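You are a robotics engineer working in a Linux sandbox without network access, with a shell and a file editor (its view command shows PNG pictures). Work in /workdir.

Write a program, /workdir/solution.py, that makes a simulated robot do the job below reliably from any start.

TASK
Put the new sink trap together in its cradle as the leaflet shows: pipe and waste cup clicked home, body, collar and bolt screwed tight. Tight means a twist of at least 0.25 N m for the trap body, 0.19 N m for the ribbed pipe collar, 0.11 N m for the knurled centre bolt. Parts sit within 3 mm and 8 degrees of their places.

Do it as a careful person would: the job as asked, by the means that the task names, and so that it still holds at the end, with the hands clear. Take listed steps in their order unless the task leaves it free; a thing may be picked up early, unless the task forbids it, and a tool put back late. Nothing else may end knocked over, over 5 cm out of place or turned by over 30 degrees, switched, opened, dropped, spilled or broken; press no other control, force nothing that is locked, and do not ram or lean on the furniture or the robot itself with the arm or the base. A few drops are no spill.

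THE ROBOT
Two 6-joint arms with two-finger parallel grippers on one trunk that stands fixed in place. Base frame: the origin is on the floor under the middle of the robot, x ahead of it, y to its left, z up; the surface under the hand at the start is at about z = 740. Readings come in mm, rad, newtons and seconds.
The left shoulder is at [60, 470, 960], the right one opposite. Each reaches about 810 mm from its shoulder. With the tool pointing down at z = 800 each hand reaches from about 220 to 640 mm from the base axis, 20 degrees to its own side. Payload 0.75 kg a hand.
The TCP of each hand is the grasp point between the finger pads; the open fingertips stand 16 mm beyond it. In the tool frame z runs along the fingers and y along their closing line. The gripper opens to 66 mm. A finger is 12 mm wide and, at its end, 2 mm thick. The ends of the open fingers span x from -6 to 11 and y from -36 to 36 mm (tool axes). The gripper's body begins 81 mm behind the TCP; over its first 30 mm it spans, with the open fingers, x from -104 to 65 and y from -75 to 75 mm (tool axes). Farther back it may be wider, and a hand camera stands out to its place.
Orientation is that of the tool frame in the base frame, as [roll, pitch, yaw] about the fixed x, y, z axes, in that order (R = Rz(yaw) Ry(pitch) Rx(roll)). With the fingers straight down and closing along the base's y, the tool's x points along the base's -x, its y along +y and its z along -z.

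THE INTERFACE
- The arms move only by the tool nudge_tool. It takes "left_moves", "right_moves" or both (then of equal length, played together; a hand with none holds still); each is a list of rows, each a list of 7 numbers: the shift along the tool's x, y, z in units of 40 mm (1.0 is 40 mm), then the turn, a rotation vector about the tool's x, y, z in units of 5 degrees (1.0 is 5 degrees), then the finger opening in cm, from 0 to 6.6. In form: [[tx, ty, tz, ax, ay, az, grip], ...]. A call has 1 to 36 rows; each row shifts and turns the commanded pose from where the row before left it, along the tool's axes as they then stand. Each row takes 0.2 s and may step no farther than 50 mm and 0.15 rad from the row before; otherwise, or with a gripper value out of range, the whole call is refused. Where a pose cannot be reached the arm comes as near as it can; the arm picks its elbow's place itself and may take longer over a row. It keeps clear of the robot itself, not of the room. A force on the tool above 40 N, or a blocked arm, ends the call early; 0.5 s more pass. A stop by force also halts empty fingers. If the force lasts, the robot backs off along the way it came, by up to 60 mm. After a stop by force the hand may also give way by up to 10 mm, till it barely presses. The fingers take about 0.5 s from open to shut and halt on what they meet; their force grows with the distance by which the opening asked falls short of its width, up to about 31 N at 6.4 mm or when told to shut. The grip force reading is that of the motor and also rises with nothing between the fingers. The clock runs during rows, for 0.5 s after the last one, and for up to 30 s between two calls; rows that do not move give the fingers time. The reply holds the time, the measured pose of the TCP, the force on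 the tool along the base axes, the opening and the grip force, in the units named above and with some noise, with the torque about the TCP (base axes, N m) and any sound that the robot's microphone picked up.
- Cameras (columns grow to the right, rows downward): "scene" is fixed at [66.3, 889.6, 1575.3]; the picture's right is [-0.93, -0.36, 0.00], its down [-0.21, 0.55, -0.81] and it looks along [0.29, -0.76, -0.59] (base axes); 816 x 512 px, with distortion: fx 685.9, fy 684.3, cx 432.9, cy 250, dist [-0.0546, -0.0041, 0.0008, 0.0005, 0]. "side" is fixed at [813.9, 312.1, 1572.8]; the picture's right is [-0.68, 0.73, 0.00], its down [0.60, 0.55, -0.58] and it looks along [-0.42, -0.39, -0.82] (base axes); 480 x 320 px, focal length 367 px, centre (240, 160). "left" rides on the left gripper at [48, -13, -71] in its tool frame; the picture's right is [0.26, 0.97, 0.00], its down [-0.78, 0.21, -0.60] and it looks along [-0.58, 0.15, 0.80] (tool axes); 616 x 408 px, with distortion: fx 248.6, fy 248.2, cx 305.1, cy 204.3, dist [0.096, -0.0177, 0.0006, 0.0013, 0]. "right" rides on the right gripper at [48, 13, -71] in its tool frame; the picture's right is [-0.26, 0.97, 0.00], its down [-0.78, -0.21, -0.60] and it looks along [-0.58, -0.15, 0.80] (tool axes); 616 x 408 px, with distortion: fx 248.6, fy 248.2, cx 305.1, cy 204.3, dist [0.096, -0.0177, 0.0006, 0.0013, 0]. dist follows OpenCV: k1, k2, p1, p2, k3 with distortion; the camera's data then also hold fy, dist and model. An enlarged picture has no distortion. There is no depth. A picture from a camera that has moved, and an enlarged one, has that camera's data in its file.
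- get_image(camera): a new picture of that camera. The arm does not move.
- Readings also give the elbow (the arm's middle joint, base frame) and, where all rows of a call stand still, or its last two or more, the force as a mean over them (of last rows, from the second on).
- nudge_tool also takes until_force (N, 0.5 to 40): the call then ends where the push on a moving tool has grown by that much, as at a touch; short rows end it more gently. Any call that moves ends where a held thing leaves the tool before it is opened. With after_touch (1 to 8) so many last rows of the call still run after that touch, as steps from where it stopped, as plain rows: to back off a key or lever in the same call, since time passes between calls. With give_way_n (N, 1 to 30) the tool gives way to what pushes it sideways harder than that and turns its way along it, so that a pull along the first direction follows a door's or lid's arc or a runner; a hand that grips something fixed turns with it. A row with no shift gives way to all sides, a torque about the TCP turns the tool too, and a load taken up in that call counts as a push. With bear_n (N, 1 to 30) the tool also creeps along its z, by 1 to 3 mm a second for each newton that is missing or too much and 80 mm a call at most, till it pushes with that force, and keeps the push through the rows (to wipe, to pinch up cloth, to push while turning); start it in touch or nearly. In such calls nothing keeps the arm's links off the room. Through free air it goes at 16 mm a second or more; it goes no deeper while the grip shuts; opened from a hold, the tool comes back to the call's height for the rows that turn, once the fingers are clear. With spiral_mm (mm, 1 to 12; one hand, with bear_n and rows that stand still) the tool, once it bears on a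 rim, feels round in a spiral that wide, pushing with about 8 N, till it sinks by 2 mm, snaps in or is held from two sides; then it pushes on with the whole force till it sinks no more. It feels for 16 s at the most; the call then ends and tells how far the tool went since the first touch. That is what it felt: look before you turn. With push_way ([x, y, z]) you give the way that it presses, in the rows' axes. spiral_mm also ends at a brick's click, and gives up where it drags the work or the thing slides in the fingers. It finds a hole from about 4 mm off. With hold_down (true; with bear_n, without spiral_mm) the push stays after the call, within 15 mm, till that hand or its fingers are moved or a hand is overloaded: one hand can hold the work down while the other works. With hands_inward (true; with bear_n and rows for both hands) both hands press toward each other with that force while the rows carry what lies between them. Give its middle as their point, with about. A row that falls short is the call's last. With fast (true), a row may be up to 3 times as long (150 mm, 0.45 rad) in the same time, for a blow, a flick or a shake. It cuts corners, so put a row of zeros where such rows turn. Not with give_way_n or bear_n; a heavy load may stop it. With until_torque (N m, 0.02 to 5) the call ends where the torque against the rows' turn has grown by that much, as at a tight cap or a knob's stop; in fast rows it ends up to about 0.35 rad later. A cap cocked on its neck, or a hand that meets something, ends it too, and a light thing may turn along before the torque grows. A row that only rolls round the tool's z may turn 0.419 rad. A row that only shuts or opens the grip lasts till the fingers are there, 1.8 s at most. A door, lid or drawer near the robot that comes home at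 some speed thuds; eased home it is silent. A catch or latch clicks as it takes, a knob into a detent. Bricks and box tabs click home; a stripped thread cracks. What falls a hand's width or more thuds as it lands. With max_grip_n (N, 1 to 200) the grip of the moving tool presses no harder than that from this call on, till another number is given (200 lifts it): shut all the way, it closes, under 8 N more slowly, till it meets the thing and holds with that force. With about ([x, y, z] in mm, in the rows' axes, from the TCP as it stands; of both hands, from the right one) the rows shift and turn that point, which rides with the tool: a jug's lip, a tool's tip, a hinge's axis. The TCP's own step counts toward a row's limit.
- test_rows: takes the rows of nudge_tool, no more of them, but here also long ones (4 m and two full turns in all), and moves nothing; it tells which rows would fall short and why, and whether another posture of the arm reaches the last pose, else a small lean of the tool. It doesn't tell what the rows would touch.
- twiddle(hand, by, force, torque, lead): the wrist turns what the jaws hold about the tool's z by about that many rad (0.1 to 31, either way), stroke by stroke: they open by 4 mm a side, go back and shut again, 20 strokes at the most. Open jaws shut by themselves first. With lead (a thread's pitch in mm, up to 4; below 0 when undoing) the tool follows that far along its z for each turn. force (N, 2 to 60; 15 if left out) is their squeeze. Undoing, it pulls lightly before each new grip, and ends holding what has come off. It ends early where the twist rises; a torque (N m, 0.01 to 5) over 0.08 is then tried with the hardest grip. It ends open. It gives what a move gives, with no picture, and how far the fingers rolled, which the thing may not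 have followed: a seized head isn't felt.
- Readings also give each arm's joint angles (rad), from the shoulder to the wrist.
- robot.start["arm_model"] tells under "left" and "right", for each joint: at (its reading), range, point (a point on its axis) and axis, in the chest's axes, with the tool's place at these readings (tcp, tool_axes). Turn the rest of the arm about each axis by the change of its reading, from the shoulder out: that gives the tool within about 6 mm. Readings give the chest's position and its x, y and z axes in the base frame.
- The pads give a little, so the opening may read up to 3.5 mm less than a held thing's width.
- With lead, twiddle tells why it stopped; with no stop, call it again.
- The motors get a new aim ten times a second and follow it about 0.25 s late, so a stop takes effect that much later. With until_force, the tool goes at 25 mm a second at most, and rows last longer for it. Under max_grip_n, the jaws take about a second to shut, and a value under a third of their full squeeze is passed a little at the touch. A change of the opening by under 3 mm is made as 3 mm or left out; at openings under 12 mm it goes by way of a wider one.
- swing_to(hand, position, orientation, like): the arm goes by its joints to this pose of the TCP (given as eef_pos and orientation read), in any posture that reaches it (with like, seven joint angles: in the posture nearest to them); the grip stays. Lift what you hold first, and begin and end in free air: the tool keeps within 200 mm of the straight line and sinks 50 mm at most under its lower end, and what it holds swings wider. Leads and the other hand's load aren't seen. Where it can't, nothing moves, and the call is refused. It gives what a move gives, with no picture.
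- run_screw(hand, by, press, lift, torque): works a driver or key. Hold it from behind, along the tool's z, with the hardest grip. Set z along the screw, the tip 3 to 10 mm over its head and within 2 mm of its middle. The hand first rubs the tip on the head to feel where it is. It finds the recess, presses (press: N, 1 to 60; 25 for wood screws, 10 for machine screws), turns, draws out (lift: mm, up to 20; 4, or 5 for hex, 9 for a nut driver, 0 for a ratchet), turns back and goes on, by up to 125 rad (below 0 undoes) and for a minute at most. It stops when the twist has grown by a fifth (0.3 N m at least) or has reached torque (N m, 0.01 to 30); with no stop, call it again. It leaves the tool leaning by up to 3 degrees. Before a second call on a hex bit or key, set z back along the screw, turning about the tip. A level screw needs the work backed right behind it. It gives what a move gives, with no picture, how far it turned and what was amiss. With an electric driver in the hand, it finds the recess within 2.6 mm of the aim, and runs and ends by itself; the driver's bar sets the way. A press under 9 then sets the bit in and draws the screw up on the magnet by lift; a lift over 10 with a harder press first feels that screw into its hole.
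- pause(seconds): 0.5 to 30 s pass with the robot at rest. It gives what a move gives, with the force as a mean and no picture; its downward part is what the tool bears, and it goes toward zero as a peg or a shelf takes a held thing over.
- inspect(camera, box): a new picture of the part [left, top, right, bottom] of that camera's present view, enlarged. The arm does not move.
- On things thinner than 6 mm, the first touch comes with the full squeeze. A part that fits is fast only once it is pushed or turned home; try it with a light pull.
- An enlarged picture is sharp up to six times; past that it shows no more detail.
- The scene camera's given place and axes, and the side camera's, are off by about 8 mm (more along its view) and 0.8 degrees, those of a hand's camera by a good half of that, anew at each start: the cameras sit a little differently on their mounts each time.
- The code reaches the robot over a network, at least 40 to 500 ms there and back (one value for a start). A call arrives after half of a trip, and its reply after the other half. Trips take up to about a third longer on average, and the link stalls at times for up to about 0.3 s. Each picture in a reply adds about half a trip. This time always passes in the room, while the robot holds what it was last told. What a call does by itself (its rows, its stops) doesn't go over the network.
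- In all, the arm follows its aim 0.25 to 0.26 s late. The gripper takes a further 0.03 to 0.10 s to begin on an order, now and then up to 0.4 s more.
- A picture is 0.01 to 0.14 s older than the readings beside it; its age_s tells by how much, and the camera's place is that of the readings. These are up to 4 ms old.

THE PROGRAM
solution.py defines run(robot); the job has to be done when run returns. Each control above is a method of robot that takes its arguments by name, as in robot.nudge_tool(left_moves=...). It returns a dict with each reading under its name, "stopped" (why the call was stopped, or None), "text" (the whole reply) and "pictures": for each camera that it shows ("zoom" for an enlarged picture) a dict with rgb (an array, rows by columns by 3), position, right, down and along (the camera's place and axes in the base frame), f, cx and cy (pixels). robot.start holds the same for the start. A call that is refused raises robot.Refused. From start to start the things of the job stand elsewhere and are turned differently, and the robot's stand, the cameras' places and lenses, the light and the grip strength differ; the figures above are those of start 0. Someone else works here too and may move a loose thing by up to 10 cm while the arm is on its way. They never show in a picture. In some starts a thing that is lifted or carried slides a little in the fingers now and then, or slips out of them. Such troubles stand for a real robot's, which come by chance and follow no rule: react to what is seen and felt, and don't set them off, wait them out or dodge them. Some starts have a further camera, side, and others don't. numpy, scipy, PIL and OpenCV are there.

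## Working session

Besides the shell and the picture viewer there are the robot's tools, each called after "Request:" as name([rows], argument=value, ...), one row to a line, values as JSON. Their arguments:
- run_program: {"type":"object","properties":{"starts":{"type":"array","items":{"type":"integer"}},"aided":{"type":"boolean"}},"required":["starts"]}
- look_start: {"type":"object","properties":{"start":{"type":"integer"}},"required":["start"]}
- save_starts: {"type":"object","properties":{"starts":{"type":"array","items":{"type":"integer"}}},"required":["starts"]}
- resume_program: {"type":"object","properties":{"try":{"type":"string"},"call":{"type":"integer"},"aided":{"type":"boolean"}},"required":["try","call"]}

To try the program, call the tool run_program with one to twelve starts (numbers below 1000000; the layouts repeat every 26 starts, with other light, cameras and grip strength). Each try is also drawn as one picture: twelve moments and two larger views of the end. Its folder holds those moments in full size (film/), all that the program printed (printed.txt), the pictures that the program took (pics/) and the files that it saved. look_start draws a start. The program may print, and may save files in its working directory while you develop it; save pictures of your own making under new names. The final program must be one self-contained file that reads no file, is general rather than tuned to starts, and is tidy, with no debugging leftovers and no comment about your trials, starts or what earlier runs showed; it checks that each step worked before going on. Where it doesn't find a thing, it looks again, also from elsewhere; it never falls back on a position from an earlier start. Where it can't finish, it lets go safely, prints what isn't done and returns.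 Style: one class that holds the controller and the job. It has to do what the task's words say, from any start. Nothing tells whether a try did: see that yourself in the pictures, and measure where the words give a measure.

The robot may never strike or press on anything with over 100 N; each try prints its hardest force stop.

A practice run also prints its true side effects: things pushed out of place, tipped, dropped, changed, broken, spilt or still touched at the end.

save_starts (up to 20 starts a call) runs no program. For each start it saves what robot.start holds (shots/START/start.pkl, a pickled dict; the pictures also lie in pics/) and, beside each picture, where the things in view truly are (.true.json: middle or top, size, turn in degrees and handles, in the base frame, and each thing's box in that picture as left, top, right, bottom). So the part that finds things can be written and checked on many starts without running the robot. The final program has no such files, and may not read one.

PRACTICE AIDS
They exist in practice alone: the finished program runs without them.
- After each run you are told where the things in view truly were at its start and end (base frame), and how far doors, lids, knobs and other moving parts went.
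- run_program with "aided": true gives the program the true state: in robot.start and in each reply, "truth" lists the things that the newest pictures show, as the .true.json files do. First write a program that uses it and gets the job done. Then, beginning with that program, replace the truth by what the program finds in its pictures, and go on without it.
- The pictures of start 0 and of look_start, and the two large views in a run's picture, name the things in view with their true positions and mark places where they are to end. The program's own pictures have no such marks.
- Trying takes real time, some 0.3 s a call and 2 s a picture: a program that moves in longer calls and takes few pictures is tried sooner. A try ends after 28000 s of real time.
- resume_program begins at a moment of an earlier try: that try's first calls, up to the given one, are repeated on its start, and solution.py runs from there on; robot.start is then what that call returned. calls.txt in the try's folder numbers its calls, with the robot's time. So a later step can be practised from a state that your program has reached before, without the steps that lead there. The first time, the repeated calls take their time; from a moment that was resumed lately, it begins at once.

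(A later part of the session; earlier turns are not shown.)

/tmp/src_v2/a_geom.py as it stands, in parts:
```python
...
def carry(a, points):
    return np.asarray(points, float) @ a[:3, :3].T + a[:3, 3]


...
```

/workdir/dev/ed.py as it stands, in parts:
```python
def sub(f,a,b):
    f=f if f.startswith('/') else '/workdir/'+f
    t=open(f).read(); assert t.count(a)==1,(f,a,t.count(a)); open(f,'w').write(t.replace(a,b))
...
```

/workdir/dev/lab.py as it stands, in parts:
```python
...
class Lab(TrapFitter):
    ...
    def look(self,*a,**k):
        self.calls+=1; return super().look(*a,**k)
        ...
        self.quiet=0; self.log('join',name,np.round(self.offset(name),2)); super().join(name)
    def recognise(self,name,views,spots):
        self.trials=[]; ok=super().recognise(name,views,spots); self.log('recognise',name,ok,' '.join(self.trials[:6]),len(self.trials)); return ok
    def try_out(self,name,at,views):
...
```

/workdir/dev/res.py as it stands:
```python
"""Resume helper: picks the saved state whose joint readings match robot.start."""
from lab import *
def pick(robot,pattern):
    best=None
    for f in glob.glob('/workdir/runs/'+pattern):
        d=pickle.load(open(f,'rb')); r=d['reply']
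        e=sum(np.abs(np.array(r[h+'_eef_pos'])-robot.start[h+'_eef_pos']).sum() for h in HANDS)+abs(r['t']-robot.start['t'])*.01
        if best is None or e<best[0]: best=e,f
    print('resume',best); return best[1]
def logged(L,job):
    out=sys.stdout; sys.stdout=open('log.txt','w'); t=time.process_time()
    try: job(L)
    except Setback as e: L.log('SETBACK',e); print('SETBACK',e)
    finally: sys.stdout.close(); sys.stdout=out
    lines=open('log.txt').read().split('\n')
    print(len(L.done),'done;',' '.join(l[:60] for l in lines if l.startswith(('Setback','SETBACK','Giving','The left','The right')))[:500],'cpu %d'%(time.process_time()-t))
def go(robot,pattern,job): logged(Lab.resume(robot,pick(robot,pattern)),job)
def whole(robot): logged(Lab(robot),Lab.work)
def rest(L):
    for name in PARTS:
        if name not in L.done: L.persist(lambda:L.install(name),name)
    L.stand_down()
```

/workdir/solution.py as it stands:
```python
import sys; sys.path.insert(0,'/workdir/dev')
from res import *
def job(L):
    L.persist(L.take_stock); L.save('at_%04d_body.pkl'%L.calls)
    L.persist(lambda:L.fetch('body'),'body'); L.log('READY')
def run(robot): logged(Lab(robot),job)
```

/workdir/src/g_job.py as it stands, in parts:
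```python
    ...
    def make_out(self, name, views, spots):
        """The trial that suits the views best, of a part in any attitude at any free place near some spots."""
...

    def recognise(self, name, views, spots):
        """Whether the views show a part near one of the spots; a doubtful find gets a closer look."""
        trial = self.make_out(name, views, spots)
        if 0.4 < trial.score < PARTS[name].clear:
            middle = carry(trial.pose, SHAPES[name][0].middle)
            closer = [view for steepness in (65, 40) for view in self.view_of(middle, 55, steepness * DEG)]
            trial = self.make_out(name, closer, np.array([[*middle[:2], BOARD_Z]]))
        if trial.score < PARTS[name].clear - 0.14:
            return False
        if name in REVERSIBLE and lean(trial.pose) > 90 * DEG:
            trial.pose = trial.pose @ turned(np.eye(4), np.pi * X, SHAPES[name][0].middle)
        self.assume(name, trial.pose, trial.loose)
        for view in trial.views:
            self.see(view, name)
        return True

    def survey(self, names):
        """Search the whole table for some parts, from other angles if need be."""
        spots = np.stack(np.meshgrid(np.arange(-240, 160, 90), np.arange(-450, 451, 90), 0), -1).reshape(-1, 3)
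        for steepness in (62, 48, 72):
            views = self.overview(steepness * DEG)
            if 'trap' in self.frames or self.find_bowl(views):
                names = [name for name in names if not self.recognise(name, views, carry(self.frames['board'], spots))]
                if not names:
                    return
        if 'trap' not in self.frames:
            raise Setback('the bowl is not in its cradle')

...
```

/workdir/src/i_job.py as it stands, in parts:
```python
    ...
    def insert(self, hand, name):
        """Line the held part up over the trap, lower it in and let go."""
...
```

```bash
cd /workdir && python - <<'EOF'
import sys; sys.path.insert(0,'/workdir/dev')
from ed import *
sub('src/g_job.py','''    def recognise(self, name, views, spots):
        """Whether the views show a part near one of the spots; a doubtful find gets a closer look."""
        trial = self.make_out(name, views, spots)
''','''    def recognise(self, name, views, spots, plainly=False):
        """Whether the views show a part near one of the spots. Unless they have to show it plainly, a doubtful find
        gets a closer look."""
        trial = self.make_out(name, views, spots)
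        if plainly and trial.score < PARTS[name].clear:
            return False
''')
sub('src/g_job.py','''        """Search the whole table for some parts, from other angles if need be."""
        spots = np.stack''','''        """Search the whole table for some parts, from other angles if need be. Those that are plain to see are placed
        first, so that they aren't taken for the others."""
        grid = np.stack''')
sub('src/g_job.py','''                names = [name for name in names if not self.recognise(name, views, carry(self.frames['board'], spots))]
''','''                spots = carry(self.frames['board'], grid)
                for plainly in (True, False) if len(names) > 1 else (False,):
                    names = [name for name in names if not self.recognise(name, views, spots, plainly)]
''')
sub('dev/lab.py',"""    def recognise(self,name,views,spots):
        self.trials=[]; ok=super().recognise(name,views,spots)""","""    def recognise(self,name,views,spots,*a):
        self.trials=[]; ok=super().recognise(name,views,spots,*a)""")
EOF
cat src/*.py > solution.py && grep -n '.\{121,\}' solution.py; python -c "import ast;ast.parse(open('solution.py').read())"; rm -rf /tmp/src_v3; cp -r src /tmp/src_v3; md5sum solution.py
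```

```text
1de1e5be08541017919cb28139418c60  solution.py
```

Request:
run_program(starts=[266,263,260,267,268,275])

```text
start 266: the program ran to its end; ended at 1541 s after 984 calls; force stops 0; side effects: none; picture: runs/086_start266/film.png
truly, at the start (base frame, mm): red bowl seal middle [400.0, 35.0, 761.0], turned -90.0 degrees; blue pipe washer middle [535.0, 55.0, 762.0], turned -90.0 degrees; black waste gasket middle [395.0, -280.0, 761.0], turned -90.0 degrees; waste flange middle [457.0, -378.0, 757.0], turned -105.0 degrees; domed stopper middle [613.0, -106.0, 761.0], turned 39.0 degrees; trap body middle [425.0, 311.0, 766.0], turned 47.0 degrees; tail pipe middle [598.0, 119.0, 797.0], turned 172.0 degrees; ribbed pipe collar middle [341.0, -94.0, 761.0], turned 21.0 degrees; waste cup middle [384.0, -208.0, 773.0], turned 91.0 degrees; knurled centre bolt middle [615.0, -240.0, 770.0], turned 1.0 degrees; teal trap board middle [480.0, -105.0, 755.0], turned -90.0 degrees; trap bowl middle [525.0, -105.0, 778.0], turned -90.0 degrees
truly, at the end (base frame, mm): red bowl seal middle [526.0, -105.0, 792.0], turned -70.0 degrees; blue pipe washer middle [524.0, -106.0, 877.0], turned -68.0 degrees; black waste gasket middle [525.0, -105.0, 948.0], turned -137.0 degrees; waste flange middle [525.0, -104.0, 945.0], turned -25.0 degrees; domed stopper middle [525.0, -105.0, 966.0], turned 47.0 degrees; trap body middle [525.0, -120.0, 834.0], turned -90.0 degrees; tail pipe middle [525.0, -105.0, 872.0], turned 132.0 degrees; ribbed pipe collar middle [525.0, -105.0, 874.0], turned -16.0 degrees; waste cup middle [525.0, -105.0, 925.0], turned 37.0 degrees; knurled centre bolt middle [525.0, -105.0, 947.0], turned 31.0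 degrees
Setback: the seal is not on its way to its seat.
Setback: the washer is not on its way to its seat.
The trap is put together.

start 263: the program ran to its end; ended at 1676 s after 894 calls; force stops 0; side effects: none; picture: runs/086_start263/film.png
truly, at the start (base frame, mm): red bowl seal middle [400.0, 135.0, 761.0], turned -90.0 degrees; blue pipe washer middle [535.0, 155.0, 762.0], turned -90.0 degrees; black waste gasket middle [395.0, -180.0, 761.0], turned -90.0 degrees; waste flange middle [511.0, -244.0, 757.0], turned -7.0 degrees; domed stopper middle [593.0, -302.0, 761.0], turned 28.0 degrees; trap body middle [463.0, 331.0, 790.0], turned 76.0 degrees; tail pipe middle [564.0, 322.0, 797.0], turned -147.0 degrees; ribbed pipe collar middle [306.0, -230.0, 759.0], turned 129.0 degrees; waste cup middle [418.0, -274.0, 773.0], turned 117.0 degrees; knurled centre bolt middle [616.0, -15.0, 770.0], turned 104.0 degrees; teal trap board middle [480.0, -5.0, 755.0], turned -90.0 degrees; trap bowl middle [525.0, -5.0, 778.0], turned -90.0 degrees
truly, at the end (base frame, mm): red bowl seal middle [525.0, -4.0, 792.0], turned -41.0 degrees; blue pipe washer middle [525.0, -4.0, 877.0], turned -136.0 degrees; black waste gasket middle [525.0, -5.0, 948.0], turned -165.0 degrees; waste flange middle [525.0, -3.0, 945.0], turned 56.0 degrees; domed stopper middle [525.0, -4.0, 966.0], turned 102.0 degrees; trap body middle [524.0, -19.0, 834.0], turned -92.0 degrees; tail pipe middle [525.0, -4.0, 872.0], turned -135.0 degrees; ribbed pipe collar middle [525.0, -4.0, 874.0], turned 30.0 degrees; waste cup middle [525.0, -4.0, 925.0], turned -171.0 degrees; knurled centre bolt middle [525.0, -4.0, 947.0], turned 35.0 degrees
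The trap is put together.

start 260: the program ran to its end; ended at 1577 s after 957 calls; force stops 0; side effects: none; picture: runs/086_start260/film.png
truly, at the start (base frame, mm): red bowl seal middle [400.0, 135.0, 761.0], turned -90.0 degrees; blue pipe washer middle [535.0, 155.0, 762.0], turned -90.0 degrees; black waste gasket middle [395.0, -180.0, 761.0], turned -90.0 degrees; waste flange middle [432.0, -384.0, 752.0], turned 83.0 degrees; domed stopper middle [621.0, -272.0, 761.0], turned 25.0 degrees; trap body middle [351.0, 256.0, 790.0], turned 91.0 degrees; tail pipe middle [581.0, 76.0, 797.0], turned -137.0 degrees; ribbed pipe collar middle [489.0, -90.0, 761.0], turned -108.0 degrees; waste cup middle [511.0, 87.0, 773.0], turned -76.0 degrees; knurled centre bolt middle [635.0, 23.0, 770.0], turned -77.0 degrees; teal trap board middle [480.0, -5.0, 755.0], turned -90.0 degrees; trap bowl middle [525.0, -5.0, 778.0], turned -90.0 degrees; leaflet middle [762.0, -7.0, 873.0], turned -91.0 degrees
truly, at the end (base frame, mm): red bowl seal middle [526.0, -6.0, 792.0], turned -4.0 degrees; blue pipe washer middle [524.0, -5.0, 877.0], turned -133.0 degrees; black waste gasket middle [525.0, -6.0, 948.0], turned -156.0 degrees; waste flange middle [524.0, -5.0, 945.0], turned -145.0 degrees; domed stopper middle [525.0, -5.0, 966.0], turned 17.0 degrees; trap body middle [524.0, -20.0, 834.0], turned -92.0 degrees; tail pipe middle [525.0, -6.0, 872.0], turned -135.0 degrees; ribbed pipe collar middle [525.0, -6.0, 874.0], turned -141.0 degrees; waste cup middle [525.0, -6.0, 925.0], turned -50.0 degrees; knurled centre bolt middle [525.0, -6.0, 947.0], turned -87.0 degrees
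Setback: the seal is not on its way to its seat.
The trap is put together.

start 267: the program ran to its end; ended at 1478 s after 840 calls; force stops 0; side effects: none; picture: runs/086_start267/film.png
truly, at the start (base frame, mm): red bowl seal middle [350.0, 35.0, 761.0], turned -90.0 degrees; blue pipe washer middle [485.0, 55.0, 762.0], turned -90.0 degrees; black waste gasket middle [345.0, -280.0, 761.0], turned -90.0 degrees; waste flange middle [361.0, -469.0, 756.0], turned 27.0 degrees; domed stopper middle [544.0, -417.0, 761.0], turned 113.0 degrees; trap body middle [293.0, 162.0, 790.0], turned -122.0 degrees; tail pipe middle [546.0, 242.0, 797.0], turned -178.0 degrees; ribbed pipe collar middle [384.0, -96.0, 761.0], turned -16.0 degrees; waste cup middle [467.0, -225.0, 773.0], turned 115.0 degrees; knurled centre bolt middle [551.0, -103.0, 770.0], turned 51.0 degrees; trap bowl middle [475.0, -105.0, 778.0], turned -90.0 degrees; teal trap board middle [430.0, -105.0, 755.0], turned -90.0 degrees
truly, at the end (base frame, mm): red bowl seal middle [475.0, -106.0, 792.0], turned -132.0 degrees; blue pipe washer middle [474.0, -105.0, 877.0], turned -89.0 degrees; black waste gasket middle [475.0, -105.0, 948.0], turned -160.0 degrees; waste flange middle [475.0, -106.0, 945.0], turned 136.0 degrees; domed stopper middle [474.0, -105.0, 966.0], turned 149.0 degrees; trap body middle [475.0, -120.0, 834.0], turned -91.0 degrees; tail pipe middle [475.0, -105.0, 872.0], turned -139.0 degrees; ribbed pipe collar middle [475.0, -105.0, 874.0], turned -13.0 degrees; waste cup middle [475.0, -105.0, 925.0], turned 110.0 degrees; knurled centre bolt middle [475.0, -105.0, 947.0], turned -2.0 degrees; teal trap board middle [430.0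, -105.0, 755.0], turned -90.0 degrees; trap bowl middle [475.0, -105.0, 778.0], turned -92.0 degrees
The trap is put together.

start 268: the program ran to its end; ended at 1523 s after 930 calls; force stops 0; side effects: none; picture: runs/086_start268/film.png
truly, at the start (base frame, mm): red bowl seal middle [400.0, 185.0, 761.0], turned -90.0 degrees; blue pipe washer middle [535.0, 205.0, 762.0], turned -90.0 degrees; black waste gasket middle [395.0, -130.0, 761.0], turned -90.0 degrees; waste flange middle [507.0, -281.0, 757.0], turned 149.0 degrees; domed stopper middle [610.0, -103.0, 761.0], turned 158.0 degrees; trap body middle [346.0, 392.0, 790.0], turned 142.0 degrees; tail pipe middle [605.0, 118.0, 797.0], turned 173.0 degrees; ribbed pipe collar middle [309.0, -153.0, 760.0], turned 177.0 degrees; waste cup middle [379.0, -275.0, 773.0], turned 107.0 degrees; knurled centre bolt middle [543.0, -126.0, 770.0], turned 165.0 degrees; teal trap board middle [480.0, 45.0, 755.0], turned -90.0 degrees; trap bowl middle [525.0, 45.0, 778.0], turned -90.0 degrees
truly, at the end (base frame, mm): red bowl seal middle [525.0, 45.0, 792.0], turned -25.0 degrees; blue pipe washer middle [525.0, 46.0, 877.0], turned -139.0 degrees; black waste gasket middle [525.0, 45.0, 948.0], turned -65.0 degrees; waste flange middle [526.0, 45.0, 945.0], turned 86.0 degrees; domed stopper middle [525.0, 46.0, 966.0], turned 151.0 degrees; trap body middle [525.0, 31.0, 834.0], turned -92.0 degrees; tail pipe middle [525.0, 46.0, 872.0], turned 138.0 degrees; ribbed pipe collar middle [525.0, 46.0, 874.0], turned 70.0 degrees; waste cup middle [525.0, 46.0, 925.0], turned 20.0 degrees; knurled centre bolt middle [525.0, 46.0, 947.0], turned 107.0 degrees
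The trap is put together.

start 275: the program ran to its end; ended at 1346 s after 889 calls; force stops 0; side effects: none; picture: runs/086_start275/film.png
truly, at the start (base frame, mm): red bowl seal middle [400.0, 135.0, 761.0], turned -90.0 degrees; blue pipe washer middle [535.0, 155.0, 762.0], turned -90.0 degrees; black waste gasket middle [395.0, -180.0, 761.0], turned -90.0 degrees; waste flange middle [453.0, -337.0, 757.0], turned 38.0 degrees; domed stopper middle [608.0, -321.0, 761.0], turned 152.0 degrees; trap body middle [496.0, 321.0, 790.0], turned 54.0 degrees; tail pipe middle [613.0, 289.0, 797.0], turned 161.0 degrees; ribbed pipe collar middle [444.0, -57.0, 761.0], turned 131.0 degrees; waste cup middle [332.0, -78.0, 773.0], turned 144.0 degrees; knurled centre bolt middle [632.0, -114.0, 770.0], turned -2.0 degrees; teal trap board middle [480.0, -5.0, 755.0], turned -90.0 degrees; trap bowl middle [525.0, -5.0, 778.0], turned -90.0 degrees
truly, at the end (base frame, mm): red bowl seal middle [525.0, -4.0, 792.0], turned -145.0 degrees; blue pipe washer middle [525.0, -4.0, 877.0], turned -137.0 degrees; black waste gasket middle [524.0, -5.0, 948.0], turned -158.0 degrees; waste flange middle [525.0, -4.0, 945.0], turned -12.0 degrees; domed stopper middle [525.0, -5.0, 966.0], turned 136.0 degrees; trap body middle [525.0, -19.0, 834.0], turned -91.0 degrees; tail pipe middle [525.0, -4.0, 872.0], turned 108.0 degrees; ribbed pipe collar middle [525.0, -4.0, 874.0], turned -173.0 degrees; waste cup middle [525.0, -5.0, 925.0], turned 133.0 degrees; knurled centre bolt middle [525.0, -5.0, 947.0], turned -9.0 degrees
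The trap is put together.
```

```bash
cd /workdir; md5sum solution.py; wc solution.py; ls runs | tail -12
```

```text
1de1e5be08541017919cb28139418c60  solution.py
  2121  14065 113858 solution.py
082_start172
082_start211
083_start211
084_start211
085_start214
085_start240
086_start260
086_start263
086_start266
086_start267
086_start268
086_start275
```

Request:
run_program(starts=[300,302,303,304,307,308])

```text
start 300: the program ran to its end; ended at 1849 s after 989 calls; force stops 0; side effects: none; picture: runs/087_start300/film.png
truly, at the start (base frame, mm): red bowl seal middle [400.0, 85.0, 761.0], turned -90.0 degrees; blue pipe washer middle [535.0, 105.0, 762.0], turned -90.0 degrees; black waste gasket middle [395.0, -230.0, 761.0], turned -90.0 degrees; waste flange middle [325.0, -329.0, 757.0], turned 165.0 degrees; domed stopper middle [594.0, -355.0, 761.0], turned 35.0 degrees; trap body middle [332.0, 262.0, 790.0], turned 125.0 degrees; tail pipe middle [570.0, 184.0, 797.0], turned 6.0 degrees; ribbed pipe collar middle [431.0, -27.0, 761.0], turned -115.0 degrees; waste cup middle [404.0, 160.0, 773.0], turned 94.0 degrees; knurled centre bolt middle [619.0, -141.0, 770.0], turned 64.0 degrees; trap bowl middle [525.0, -55.0, 778.0], turned -90.0 degrees; teal trap board middle [480.0, -55.0, 755.0], turned -90.0 degrees
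truly, at the end (base frame, mm): red bowl seal middle [526.0, -54.0, 792.0], turned -136.0 degrees; blue pipe washer middle [525.0, -54.0, 877.0], turned -58.0 degrees; black waste gasket middle [525.0, -54.0, 948.0], turned -129.0 degrees; waste flange middle [525.0, -54.0, 945.0], turned -102.0 degrees; domed stopper middle [524.0, -55.0, 966.0], turned 108.0 degrees; trap body middle [524.0, -69.0, 834.0], turned -91.0 degrees; tail pipe middle [525.0, -54.0, 872.0], turned 26.0 degrees; ribbed pipe collar middle [525.0, -54.0, 874.0], turned -97.0 degrees; waste cup middle [525.0, -54.0, 925.0], turned 169.0 degrees; knurled centre bolt middle [525.0, -54.0, 947.0], turned 74.0 degrees
Setback: the washer is not on its way to its seat.
Setback: the arm was stopped on its way.
Setback: the gasket is not where it was.
The trap is put together.

start 302: the program ran to its end; ended at 1412 s after 907 calls; force stops 0; side effects: none; picture: runs/087_start302/film.png
truly, at the start (base frame, mm): red bowl seal middle [400.0, 135.0, 761.0], turned -90.0 degrees; blue pipe washer middle [535.0, 155.0, 762.0], turned -90.0 degrees; black waste gasket middle [395.0, -180.0, 761.0], turned -90.0 degrees; waste flange middle [349.0, -276.0, 757.0], turned -177.0 degrees; domed stopper middle [585.0, -175.0, 761.0], turned 153.0 degrees; trap body middle [453.0, 239.0, 790.0], turned 106.0 degrees; tail pipe middle [562.0, 89.0, 797.0], turned -163.0 degrees; ribbed pipe collar middle [322.0, 113.0, 761.0], turned -48.0 degrees; waste cup middle [353.0, -22.0, 773.0], turned 68.0 degrees; knurled centre bolt middle [583.0, -101.0, 770.0], turned -169.0 degrees; teal trap board middle [480.0, -5.0, 755.0], turned -90.0 degrees; trap bowl middle [525.0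, -5.0, 778.0], turned -90.0 degrees
truly, at the end (base frame, mm): red bowl seal middle [525.0, -6.0, 792.0], turned -2.0 degrees; blue pipe washer middle [525.0, -5.0, 877.0], turned -139.0 degrees; black waste gasket middle [525.0, -6.0, 948.0], turned -147.0 degrees; waste flange middle [525.0, -4.0, 945.0], turned 101.0 degrees; domed stopper middle [525.0, -5.0, 966.0], turned 131.0 degrees; trap body middle [524.0, -20.0, 834.0], turned -94.0 degrees; tail pipe middle [525.0, -5.0, 872.0], turned -144.0 degrees; ribbed pipe collar middle [525.0, -5.0, 874.0], turned 43.0 degrees; waste cup middle [525.0, -5.0, 925.0], turned 12.0 degrees; knurled centre bolt middle [525.0, -5.0, 947.0], turned 147.0 degrees
Setback: the seal is not on its way to its seat.
The trap is put together.

start 303: the program ran to its end; ended at 1660 s after 890 calls; force stops 0; side effects: none; picture: runs/087_start303/film.png
truly, at the start (base frame, mm): red bowl seal middle [350.0, -15.0, 761.0], turned -90.0 degrees; blue pipe washer middle [485.0, 5.0, 762.0], turned -90.0 degrees; black waste gasket middle [345.0, -330.0, 761.0], turned -90.0 degrees; waste flange middle [391.0, -536.0, 751.0], turned -40.0 degrees; domed stopper middle [516.0, -331.0, 761.0], turned 34.0 degrees; trap body middle [434.0, 182.0, 790.0], turned 9.0 degrees; tail pipe middle [554.0, -33.0, 797.0], turned -23.0 degrees; ribbed pipe collar middle [386.0, -94.0, 761.0], turned 176.0 degrees; waste cup middle [284.0, 79.0, 773.0], turned -78.0 degrees; knurled centre bolt middle [557.0, -102.0, 770.0], turned -109.0 degrees; trap bowl middle [475.0, -155.0, 778.0], turned -90.0 degrees; teal trap board middle [430.0, -155.0, 755.0], turned -90.0 degrees; leaflet middle [716.0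, -167.0, 873.0], turned -92.0 degrees
truly, at the end (base frame, mm): red bowl seal middle [475.0, -155.0, 792.0], turned -146.0 degrees; blue pipe washer middle [474.0, -156.0, 877.0], turned -91.0 degrees; black waste gasket middle [475.0, -155.0, 948.0], turned -158.0 degrees; waste flange middle [474.0, -155.0, 945.0], turned 62.0 degrees; domed stopper middle [474.0, -156.0, 966.0], turned 56.0 degrees; trap body middle [475.0, -170.0, 834.0], turned -91.0 degrees; tail pipe middle [475.0, -156.0, 872.0], turned -40.0 degrees; ribbed pipe collar middle [475.0, -156.0, 874.0], turned 130.0 degrees; waste cup middle [475.0, -156.0, 925.0], turned -57.0 degrees; knurled centre bolt middle [475.0, -156.0, 947.0], turned -178.0 degrees; teal trap board middle [430.0, -155.0, 755.0], turned -90.0 degrees; trap bowl middle [475.0, -155.0, 778.0], turned -92.0 degrees
Setback: the cup is not where it was.
The trap is put together.

start 304: the program ran to its end; ended at 1300 s after 873 calls; force stops 0; side effects: none; picture: runs/087_start304/film.png
truly, at the start (base frame, mm): red bowl seal middle [400.0, 235.0, 761.0], turned -90.0 degrees; blue pipe washer middle [535.0, 255.0, 762.0], turned -90.0 degrees; black waste gasket middle [395.0, -80.0, 761.0], turned -90.0 degrees; waste flange middle [434.0, -229.0, 757.0], turned -65.0 degrees; domed stopper middle [526.0, -199.0, 761.0], turned -107.0 degrees; trap body middle [361.0, 374.0, 790.0], turned 116.0 degrees; tail pipe middle [585.0, 351.0, 797.0], turned 178.0 degrees; ribbed pipe collar middle [451.0, 9.0, 761.0], turned -118.0 degrees; waste cup middle [349.0, 44.0, 773.0], turned 95.0 degrees; knurled centre bolt middle [552.0, -90.0, 770.0], turned 31.0 degrees; teal trap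 board middle [480.0, 95.0, 755.0], turned -90.0 degrees; trap bowl middle [525.0, 95.0, 778.0], turned -90.0 degrees
truly, at the end (base frame, mm): red bowl seal middle [525.0, 95.0, 792.0], turned -157.0 degrees; blue pipe washer middle [525.0, 95.0, 877.0], turned -15.0 degrees; black waste gasket middle [525.0, 96.0, 948.0], turned -67.0 degrees; waste flange middle [525.0, 96.0, 945.0], turned -123.0 degrees; domed stopper middle [525.0, 95.0, 966.0], turned -144.0 degrees; trap body middle [524.0, 81.0, 834.0], turned -92.0 degrees; tail pipe middle [525.0, 95.0, 872.0], turned 152.0 degrees; ribbed pipe collar middle [525.0, 95.0, 874.0], turned -113.0 degrees; waste cup middle [525.0, 95.0, 925.0], turned 131.0 degrees; knurled centre bolt middle [525.0, 95.0, 947.0], turned 43.0 degrees
Setback: the body is not where it was.
Setback: the washer did not come up.
Setback: the arm was stopped on its way.
The trap is put together.

start 307: the program ran to its end; ended at 1616 s after 959 calls; force stops 0; side effects: none; picture: runs/087_start307/film.png
truly, at the start (base frame, mm): red bowl seal middle [400.0, 85.0, 761.0], turned -90.0 degrees; blue pipe washer middle [535.0, 105.0, 762.0], turned -90.0 degrees; black waste gasket middle [395.0, -230.0, 761.0], turned -90.0 degrees; waste flange middle [432.0, -384.0, 757.0], turned -9.0 degrees; domed stopper middle [542.0, -152.0, 761.0], turned -163.0 degrees; trap body middle [516.0, 295.0, 790.0], turned -42.0 degrees; tail pipe middle [531.0, 166.0, 797.0], turned 2.0 degrees; ribbed pipe collar middle [427.0, -40.0, 761.0], turned 25.0 degrees; waste cup middle [326.0, -103.0, 773.0], turned 63.0 degrees; knurled centre bolt middle [637.0, -131.0, 770.0], turned 167.0 degrees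; trap bowl middle [525.0, -55.0, 778.0], turned -90.0 degrees; teal trap board middle [480.0, -55.0, 755.0], turned -90.0 degrees
truly, at the end (base frame, mm): red bowl seal middle [526.0, -56.0, 792.0], turned -147.0 degrees; blue pipe washer middle [525.0, -55.0, 877.0], turned -136.0 degrees; black waste gasket middle [525.0, -56.0, 948.0], turned -169.0 degrees; waste flange middle [526.0, -55.0, 945.0], turned 62.0 degrees; domed stopper middle [525.0, -55.0, 966.0], turned 167.0 degrees; trap body middle [525.0, -70.0, 834.0], turned -92.0 degrees; tail pipe middle [525.0, -55.0, 872.0], turned 9.0 degrees; ribbed pipe collar middle [525.0, -55.0, 874.0], turned 46.0 degrees; waste cup middle [525.0, -56.0, 925.0], turned 85.0 degrees; knurled centre bolt middle [525.0, -56.0, 947.0], turned 140.0 degrees
Setback: the seal is not on its way to its seat.
The trap is put together.

start 308: the program ran to its end; ended at 1385 s after 894 calls; force stops 0; side effects: none; picture: runs/087_start308/film.png
truly, at the start (base frame, mm): red bowl seal middle [400.0, 135.0, 761.0], turned -90.0 degrees; blue pipe washer middle [535.0, 155.0, 762.0], turned -90.0 degrees; black waste gasket middle [395.0, -180.0, 761.0], turned -90.0 degrees; waste flange middle [382.0, -74.0, 757.0], turned 151.0 degrees; domed stopper middle [598.0, -131.0, 761.0], turned 55.0 degrees; trap body middle [365.0, 304.0, 790.0], turned -166.0 degrees; tail pipe middle [629.0, 267.0, 797.0], turned 60.0 degrees; ribbed pipe collar middle [310.0, 200.0, 760.0], turned 91.0 degrees; waste cup middle [516.0, -259.0, 773.0], turned 128.0 degrees; knurled centre bolt middle [528.0, -331.0, 770.0], turned -16.0 degrees; trap bowl middle [525.0, -5.0, 778.0], turned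 -90.0 degrees; teal trap board middle [480.0, -5.0, 755.0], turned -90.0 degrees; leaflet middle [782.0, -95.0, 873.0], turned -85.0 degrees
truly, at the end (base frame, mm): red bowl seal middle [526.0, -6.0, 792.0], turned -27.0 degrees; blue pipe washer middle [524.0, -5.0, 877.0], turned -133.0 degrees; black waste gasket middle [525.0, -6.0, 948.0], turned -156.0 degrees; waste flange middle [524.0, -5.0, 945.0], turned 89.0 degrees; domed stopper middle [524.0, -6.0, 966.0], turned 39.0 degrees; trap body middle [524.0, -20.0, 834.0], turned -92.0 degrees; tail pipe middle [525.0, -6.0, 872.0], turned -1.0 degrees; ribbed pipe collar middle [525.0, -6.0, 874.0], turned -148.0 degrees; waste cup middle [525.0, -6.0, 925.0], turned 95.0 degrees; knurled centre bolt middle [525.0, -6.0, 947.0], turned -37.0 degrees
The trap is put together.
```

View /workdir/runs/087_start300/film.png

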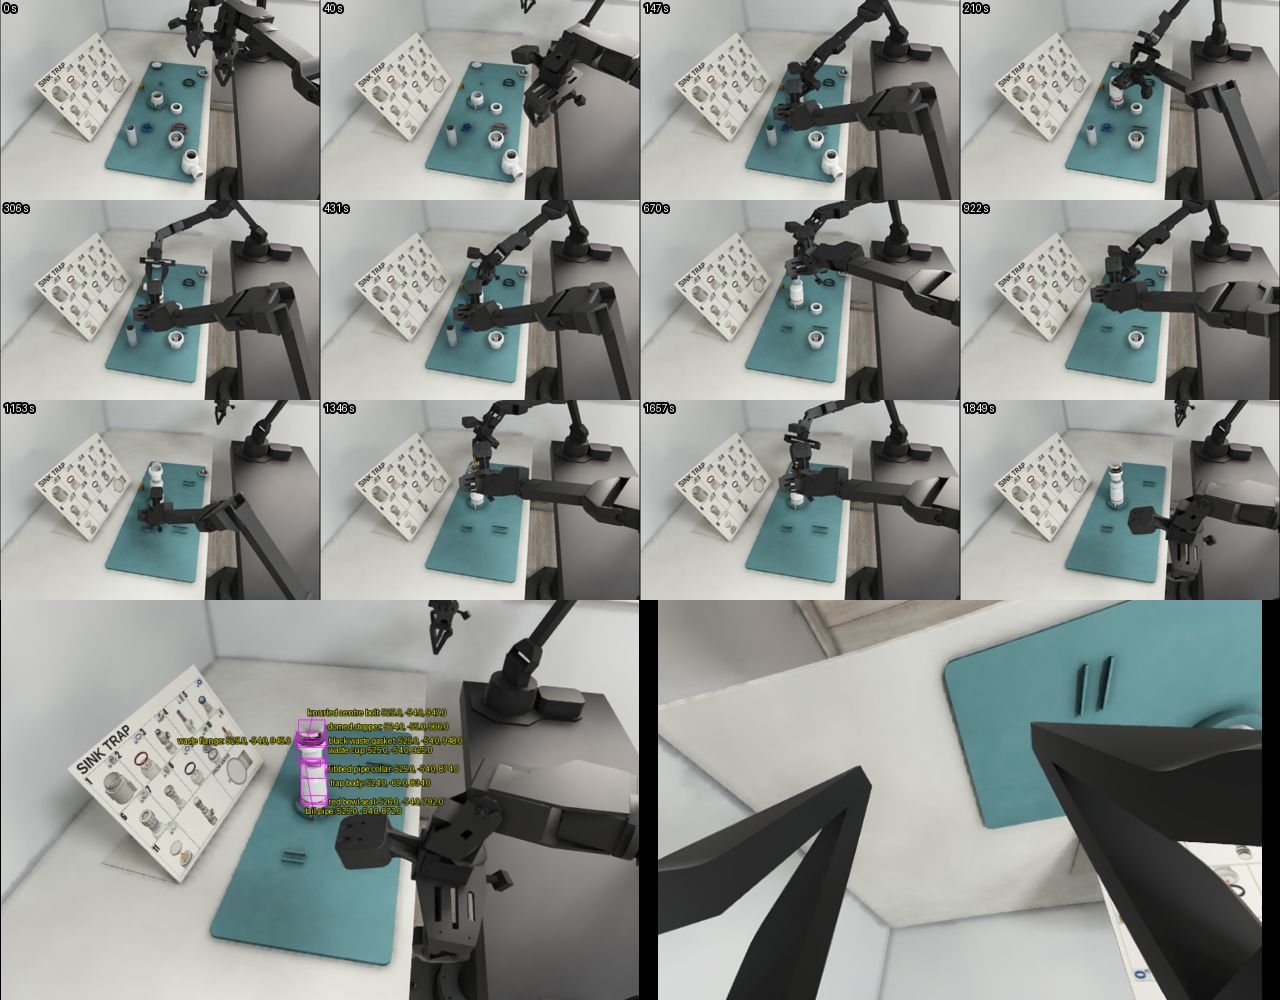

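```bash
cd /workdir; ls runs/087_start300 | head; for s in 300 304; do echo == $s; grep -n -i -E "stop|block|left the|thud|short" runs/087_start$s/calls.txt | head -40; done; head -5 runs/087_start300/calls.txt
```

```text
calls.txt
film
film.png
pics
printed.txt
solution.py
== 300
== 304
1 5.9 s nudge_tool
2 6.2 s inspect
3 9.0 s nudge_tool
4 9.4 s inspect
5 10.0 s get_image
```

```bash
cd /workdir; grep -n "stopped on its way" -B32 -A8 solution.py; ls runs/087_start300/pics | head -20; ls runs/087_start300/pics | wc -l
```

```text
1223-
1224-        def raised(q, up, back):
1225-            tool = self.tool(hand, q)
1226-            inward = unit((SHOULDERS[hand][:3, 3] - tool[:3, 3]) * (1, 1, 0))
1227-            return np.clip(self.posture(hand, shifted(tool, up * Z + back * inward)), LOWEST, HIGHEST) if up else q
1228-
1229-        lifts = ((0, 0), (50, 0), (100, 0), (170, 20), (250, 50), (60, 100), (160, 150), (280, 180))
1230-        routes = [np.array([start, raised(start, *a), raised(end, *b), end]) for a in lifts for b in lifts]
1231-        routes.sort(key=lambda corners: norm(np.diff(self.tool(hand, corners)[:, :3, 3], axis=0)).sum())
1232-        ways = []
1233-        for corners in routes:
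1234-            ways.append(self.way_via(hand, corners, ends))
1235-            if ways[-1].spare > -0.1:
1236-                return ways[-1]
1237-        best = max(ways, key=lambda way: way.spare)
1238-        bent = self.way_via(hand, np.r_[[start], best.path[np.arange(1, 4) * len(best.path) // 4], [end]], ends)
1239-        for _ in range(200):
1240-            if max(best.spare, bent.spare) > -0.5:
1241-                break
1242-            corners, k = bent.corners.copy(), self.random.integers(1, 4)
1243-            bend = self.random.normal(size=6) * self.random.uniform(0.02, 0.15)
1244-            corners[k] = np.clip(corners[k] + bend, LOWEST, HIGHEST)
1245-            bent = min(bent, self.way_via(hand, corners, ends), key=lambda way: way.cost)
1246-        return max(best, bent, key=lambda way: way.spare)
1247-
1248-    def reach(self, hand, goal, make_way=True, **options):
1249-        """Go to a pose if there is a clear way to it; the other arm may have to make way."""
1250-        way, other = self.way_to(hand, goal, 15 * make_way), OTHER[hand]
1251-        if make_way and way.spare < -0.1 and norm(self.tool(other)[:3, 3] - PARKED[other][:3, 3]) > 20:
1252-            self.reach(other, PARKED[other], make_way=False, relax=True)
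1253-            way = self.way_to(hand, goal, 0)
1254-        if way.spare > -1 and not self.follow(hand, way.path, **options):
1255:            raise Setback('the arm was stopped on its way')
1256-        return way.spare > -1
1257-
1258-    def travel(self, hand, goal, **options):
1259-        if not self.reach(hand, goal, **options):
1260-            raise Setback('there is no free way for the arm')
1261-
1262-    # -------- finding things
1263-
000_left.json
000_left.png
000_right.json
000_right.png
000_scene.json
000_scene.png
000_side.json
000_side.png
003_zoom.json
003_zoom.png
005_zoom.json
005_zoom.png
006_left.json
006_left.png
009_zoom.json
009_zoom.png
011_zoom.json
011_zoom.png
014_zoom.json
014_zoom.png
358
```

```bash
cd /workdir; grep -n "^    def \|^def \|^class " solution.py; cat dev/lab.py | head -80
```

```text
21:def turn(vector):
27:def turn_vector(matrix):
31:def pose(place=(0, 0, 0), axes=np.eye(3)):
38:def spun(axis, angles):
43:def inverse(a):
47:def carry(a, points):
51:def shifted(a, by):
55:def turned(a, vector, about):
59:def norm(v):
63:def unit(v):
67:def wrap(angle):
71:def swing(a, b):
79:def heading(v):
83:def lean(a):
88:def difference(a, b):
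93:def straight(a, b, step):
101:def leverage(frame, about):
109:def lathe(section, colour, at=np.eye(4)):
121:def prism(bottom, top, colour, skip=(), hides=True):
137:def subdivide(counts):
143:def prism_outline(solid, eye, spacing):
154:def lathe_outline(solid, eye, spacing):
179:def blocked(solid, points, eye):
201:def in_sight(points, eye, solids):
216:def placed(solids, at):
221:def outline(solids, view, apart, others=(), border=3):
248:def white_balance(picture):
255:def make_view(picture, gains):
265:def project(view, points):
278:def in_picture(view, points, border=0):
284:def ground(view, pixels, height):
292:def likeness(rgb, colour):
313:def smoothed(view, blur):
320:def sample(image, pixels):
324:def edge_strength(view, edges, step, reach):
344:def motion(view, edges, about):
350:def pixel_size(view, point):
357:def edge_maps(view, step):
374:def match(view, edges, pixels, step):
379:    def index(at):
395:def moved(at, change, about):
399:def freedom(shift, tilt, spin=0.0, axes=np.eye(3)):
407:def search(solids, at, view, loose, about, others, count=3):
423:    def rate(trials, step):
443:def refine(solids, at, views, loose, about, others, start, widths):
484:def fit(solids, at, views, loose, centre=(0, 0, 0), others=()):
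493:def attitudes(solid, low, high):
503:def scan(solids, views, poses, reach):
521:def teal_board(views):
546:def ring(outer, inner, height, colour):
550:def block(low, high, colour, **options):
555:def fingers(gap):
557:    def section(side, z, x0, x1, y0, y1):
626:def parts_before(name):
630:def with_surplus(twist):
635:def clicks_due(name):
675:def links(q):
683:def postures(tools):
695:def leeway(q):
700:def slack(q, sides):
713:def tool_axes(azimuth, tilt):
721:def hand_balls(hand, gap):
735:def hand_solids(gap):
737:    def section(side, z, x0, x1, y0, y1):
749:def outer_points(solids):
761:def clearance(balls, solids, far=60.0):
781:def balls_at(poses, balls):
789:class Setback(Exception):
793:class TrapFitter:
797:    def __init__(self, robot):
827:    def read_pose(self, hand):
831:    def take_in(self, reply):
851:    def true_mount(view, arm):
858:    def joint_leverage(base, q, about):
861:    def assume(self, name, frame, loose):
868:    def tool(self, hand, q=None):
874:    def posture(self, hand, tools):
879:    def holder(self, name):
882:    def where(self, name):
886:    def things(self, but=()):
890:    def corners(self, name):
893:    def loosen(self, name, shift, tilt, spin=0.0):
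898:    def loosen_board(self, shift):
907:    def arm_slopes(self, hand, q, about):
915:    def slopes(self, name, view, about):
928:    def seen_at(self, name, view):
932:    def amend(self, change):
941:    def label(self, view, camera):
951:    def orient(self, view):
960:    def look(self, camera, points=None, border=10):
977:    def arm_solids(self, hand, q, gap):
983:    def in_the_way(self, view, name):
992:    def compare(self, view, name):
1005:    def spout_turn(self, at, views):
1021:    def see(self, view, name, least=0.45):
1035:    def learn(self, found, gain):
1040:    def best_guess(self, name, views, guesses, enough):
1063:    def play(self, hand, aims, **options):
1081:    def follow(self, hand, path, rest=1, relax=False, **options):
1097:    def bear(self, hand, tools, presses, **options):
1107:    def glide(self, hand, goal, step=10.0, **options):
1114:    def steer(self, hand, shift, point=(0, 0, 0)):
1129:    def settle(self, hand, goal, within=1.2):
1138:    def lower(self, hand, point, goal, gate):
1155:    def set_fingers(self, hand, opening, force=200):
1162:    def obstacles(self, but=()):
1169:    def arm_balls(self, hand, q, gap=None, load=True):
1180:    def room(self, hand, q):
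1188:    def awkwardness(self, hand, tools, gap, solids, least):
1202:    def way_via(self, hand, corners, ends):
1217:    def way_to(self, hand, goal, apart):
1248:    def reach(self, hand, goal, make_way=True, **options):
1258:    def travel(self, hand, goal, **options):
1264:    def face(self, hand, point, distance, steepness, solids=(), make_way=True):
1276:    def find_board(self):
1288:    def find_bowl(self, views):
1299:    def view_of(self, place, reach, steepness=65 * DEG):
1306:    def overview(self, steepness):
1316:    def level_at(self, name, place):
1323:    def try_out(self, name, at, views):
1349:    def make_out(self, name, views, spots):
1389:    def recognise(self, name, views, spots, plainly=False):
1408:    def survey(self, names):
1423:    def take_stock(self):
1428:    def find(self, name):
1440:    def grips(name, height=None):
1457:    def either_way(name, costs):
1462:    def opening(name):
1466:    def stand_off(tools, share=1.0):
1471:    def backed(tools, by):
1474:    def on_axis(self, name, height):
1480:    def drop_off(self, name):
1485:    def trap_before(self, name):
1492:    def handling_costs(self, hand, name, at, grips, solids, rise=30, leniency=0):
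1504:    def taking_costs(self, hand, name, grips, solids, leniency=0):
1511:    def fitting_costs(self, hand, name, grips, solids):
1515:    def stops(self, name):
1538:    def plan(self, name, aside=False, ignored=(), ahead=False):
1565:    def makeshift(self, name, leniency):
1582:    def cup_holds(self, hand):
1591:    def sweep(self, hand, name, hold=None):
1609:    def check(self, camera, name):
1613:    def look_at_trap(self, camera, name):
1627:    def check_at_trap(self, camera, name):
1630:    def close_on(self, hand, name, width=None):
1641:    def release(self, hand):
1648:    def open_from(self, hand, name):
1657:    def withdraw(self, hand):
1660:    def rise_of_trap(self, camera):
1668:    def work_loose(self, hand, name):
1682:    def take(self, name, plan):
1707:    def placing(self, hand, name, at=None):
1717:    def put_down(self, hand, name, planned=None):
1738:    def fetch(self, name, aside=False):
1764:    def set_aside(self, name):
1767:    def unblock(self, name, cost):
1778:    def clear_the_way(self):
1790:    def offset(self, name):
1795:    def engaged(self, name):
1802:    def seated(self, name):
1806:    def approach(self, hand, name, tools):
1812:    def hold_cup(self, hand, hold):
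1826:    def check_beside(self, hand, name):
1830:    def insert(self, hand, name):
1869:    def confirm(self, hand, name, expected):
1873:    def find_on_trap(self, name, cameras, expected, least=0.45):
1894:    def tamp(self, name, wider):
1927:    def press(self, hand, name):
1937:    def stroke(self, hand, name, angle, enough, careful):
1958:    def screw(self, hand, name, grips, twist):
1979:    def fasten(self, name, twist, steady=False):
2011:    def join(self, name):
2020:    def install(self, name):
2037:    def back_off(self, hand):
2049:    def regain(self, hand, name):
2066:    def locate(self, name):
2082:    def persist(self, step, name=None):
2096:    def stand_down(self):
2107:    def work(self):
2120:def run(robot):
"""Development helpers: a subclass with logging."""
from common import *
import re,traceback
NM={'red bowl seal':'seal','blue pipe washer':'washer','black waste gasket':'gasket','trap bowl':'trap','trap body':'body','tail pipe':'pipe','ribbed pipe collar':'collar','waste cup':'cup','waste flange':'flange','knurled centre bolt':'bolt','domed stopper':'stopper','teal trap board':'board'}
def layout(s): return {NM.get(k,k):t for k,t in truth(s%26).items()}
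class Lab(TrapFitter):
    n=0; pictures=True; calls=0
    def log(self,*a): print('%4d %5.0f'%(self.calls,self.reply['t']),*a,flush=True)
    def rel(self,T): return carry(inverse(self.frames['board']),T[:3,3]).round(1)
    def compare(self,view,name):
        self.last=f=super().compare(view,name); return f
    def see(self,view,name,*a,**k):
        ok=super().see(view,name,*a,**k); f=self.last; T=self.where(name)
        self.log('  see' if ok else '  MISS',name,view.camera,'%.2f n%d st%.1f'%(f.score,f.count,f.strain),'at',T[:3,3].round(1) if name=='board' else self.rel(T),'tilt',(T[:2,2]/DEG).round(1),'yaw %.1f'%(heading(T[:3,0])/DEG) if name in('body','board','trap') else '','#%d'%(self.n+1))
        self.shot(view,[name],('' if ok else 'MISS ')+name); return ok
    def shot(self,view,names,text=''):
        self.n+=1
        if not self.pictures: return
        self.orient(view); im=draw(view,[placed(self.solids[n],self.seen_at(n,view)) for n in names],self.in_the_way(view,names[0]),text=' '*12+text,spacing=7)
        cv2.imwrite('dbg_%03d.jpg'%self.n,im)
    def take_in(self,reply):
        super().take_in(reply)
        if self.tz is not None: self.tz.append(reply)
        if reply is not self.robot.start:
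            self.calls+=1; extra=[l for l in reply['text'].split('\n') if l and not l.startswith(('left_','right_','t:','chest','left joints','right joints','stops so far'))]
            if extra: self.log('  !',*extra)
    def look(self,*a,**k):
        self.calls+=1; return super().look(*a,**k)
    def state(self):
        d={k:v for k,v in vars(self).items() if k not in('robot','last')}
        for v in d['first_views'].values(): v.cache={}
        return d
    def save(self,path,**more): pickle.dump(dict(self.state(),**more),open(path,'wb'))
    @classmethod
    def resume(cls,robot,path):
        L=cls.__new__(cls); vars(L).update(pickle.load(open(path,'rb'))); L.robot=robot or Record(start=None)
        L.idle_torques=getattr(L,'idle_torques',[.07]*9); L.failed_grips=getattr(L,'failed_grips',[]); L.random=np.random.default_rng(0); L.clicks=getattr(L,'clicks',len(set(CLICKED)&set(L.done))); L.solids.update({k:v for k,v in SHAPES.items() if not L.holder(k)}); return L
    def st(self,hand):
        r=self.reply; return 'gap %.1f gf %.0f F %s Tz %.2f tcp %s'%(r[hand+'_finger_gap'],r[hand+'_grip_force'],r[hand+'_contact_force'],r[hand+'_ft_torque'][2],self.rel(self.tool(hand)))
    def rise_of_trap(self,c):
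        r=super().rise_of_trap(c); self.log('  RISE %.1f'%r,'lean now %.0f'%(lean(self.where(self.arms[c].held))/DEG)); return r
    def work_loose(self,hand,name):
        self.log('  loose',name,np.round(self.offset(name),2),self.st(hand)); super().work_loose(hand,name)
    def makeshift(self,name,le):
        p=super().makeshift(name,le)
        self.log('makeshift',name,le,'NONE' if not np.isfinite(p.cost) else '%s %.1f t%d h%.0f w%.0f'%(p.hand,p.cost,round((np.pi-lean(p.grip))/DEG),carry(p.grip,(3,0,12))[2],p.width)+' via(%d,%d T%d)'%(*self.rel(p.stop)[:2],lean(p.stop)/DEG))
        return p
    def close_on(self,hand,name,*a):
        try: super().close_on(hand,name,*a)
        finally:
            if not getattr(self,'quiet',0): self.log('  shut',hand,name,self.st(hand))
    def open_from(self,hand,name):
        if self.arms[hand].held: self.log('  open',hand,name,'at',self.rel(self.where(name)),self.st(hand))
        super().open_from(hand,name)
    def plan(self,name,*a,**k):
        p=super().plan(name,*a,**k)
        self.log('plan',name,a,k,'NONE' if not np.isfinite(p.cost) else '%s %.1f t%d'%(p.hand,p.cost,round((np.pi-lean(p.grip))/DEG)*(1 if p.grip[2,0]<=0 else -1))+(' via(%d,%d%s)'%(*self.rel(p.stop)[:2],' lying' if lean(p.stop)>.5 else '') if p.stop is not None else ''))
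        return p
    def settle(self,hand,goal,*a,**k):
        self.tr=[]; self.pt=(np.zeros(3),goal[:3,3]); ok=super().settle(hand,goal,*a,**k); m=difference(goal,self.tool(hand)); self.pt=None
        self.log('  settle',ok,' '.join(self.tr),m[:3].round(1),'%.1fdeg'%(norm(m[3:])/DEG)); return ok
    def stroke(self,hand,name,angle,enough,careful):
        self.quiet=1; self.tz=[]; t=super().stroke(hand,name,angle,enough,careful); T=self.where(name)
        self.log('  stroke',name,'%.0f'%(angle/DEG),'z %.1f'%self.offset(name)[0],'yaw %.0f'%(heading(T[:3,0])/DEG),'gap',self.arms[hand].gap,' '.join('%d'%round(100*r[hand+'_ft_torque'][2]) for r in self.tz[1:]),'idle %.2f'%np.median(self.idle_torques),t); self.tz=None; return t
    tz=None
    def install(self,name):
        self.quiet=0; self.tries=getattr(self,'tries',0)+1; self.save('at_%04d_%s.pkl'%(self.calls,name)); self.log('=====',name); super().install(name)
    def locate(self,name):
        self.save('at_%04d_%s_recover.pkl'%(self.calls,name)); self.log('RECOVER',name); return super().locate(name)
    def set_aside(self,name): self.log('ASIDE',name); super().set_aside(name)
    def hold_cup(self,hand,hold):
        super().hold_cup(hand,hold); self.log('  hold',hand,self.tool(hand)[:3,2],self.st(hand))
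    def sweep(self,hand,name,hold=None):
        p=super().sweep(hand,name,hold)
        if hold: return p
        self.log('  sweep',hand,'%.1f'%p.cost,'' if not np.isfinite(p.cost) else '%d t%.0f az%.0f'%(len(p.grips),180-lean(p.grips[0])/DEG,heading(p.grips[0][:3,2])/DEG)); return p
    def reach(self,hand,goal,*a,**k):
        ok=super().reach(hand,goal,*a,**k)
        if not ok: self.log('  NOWAY',hand,self.rel(goal))
        return ok
```

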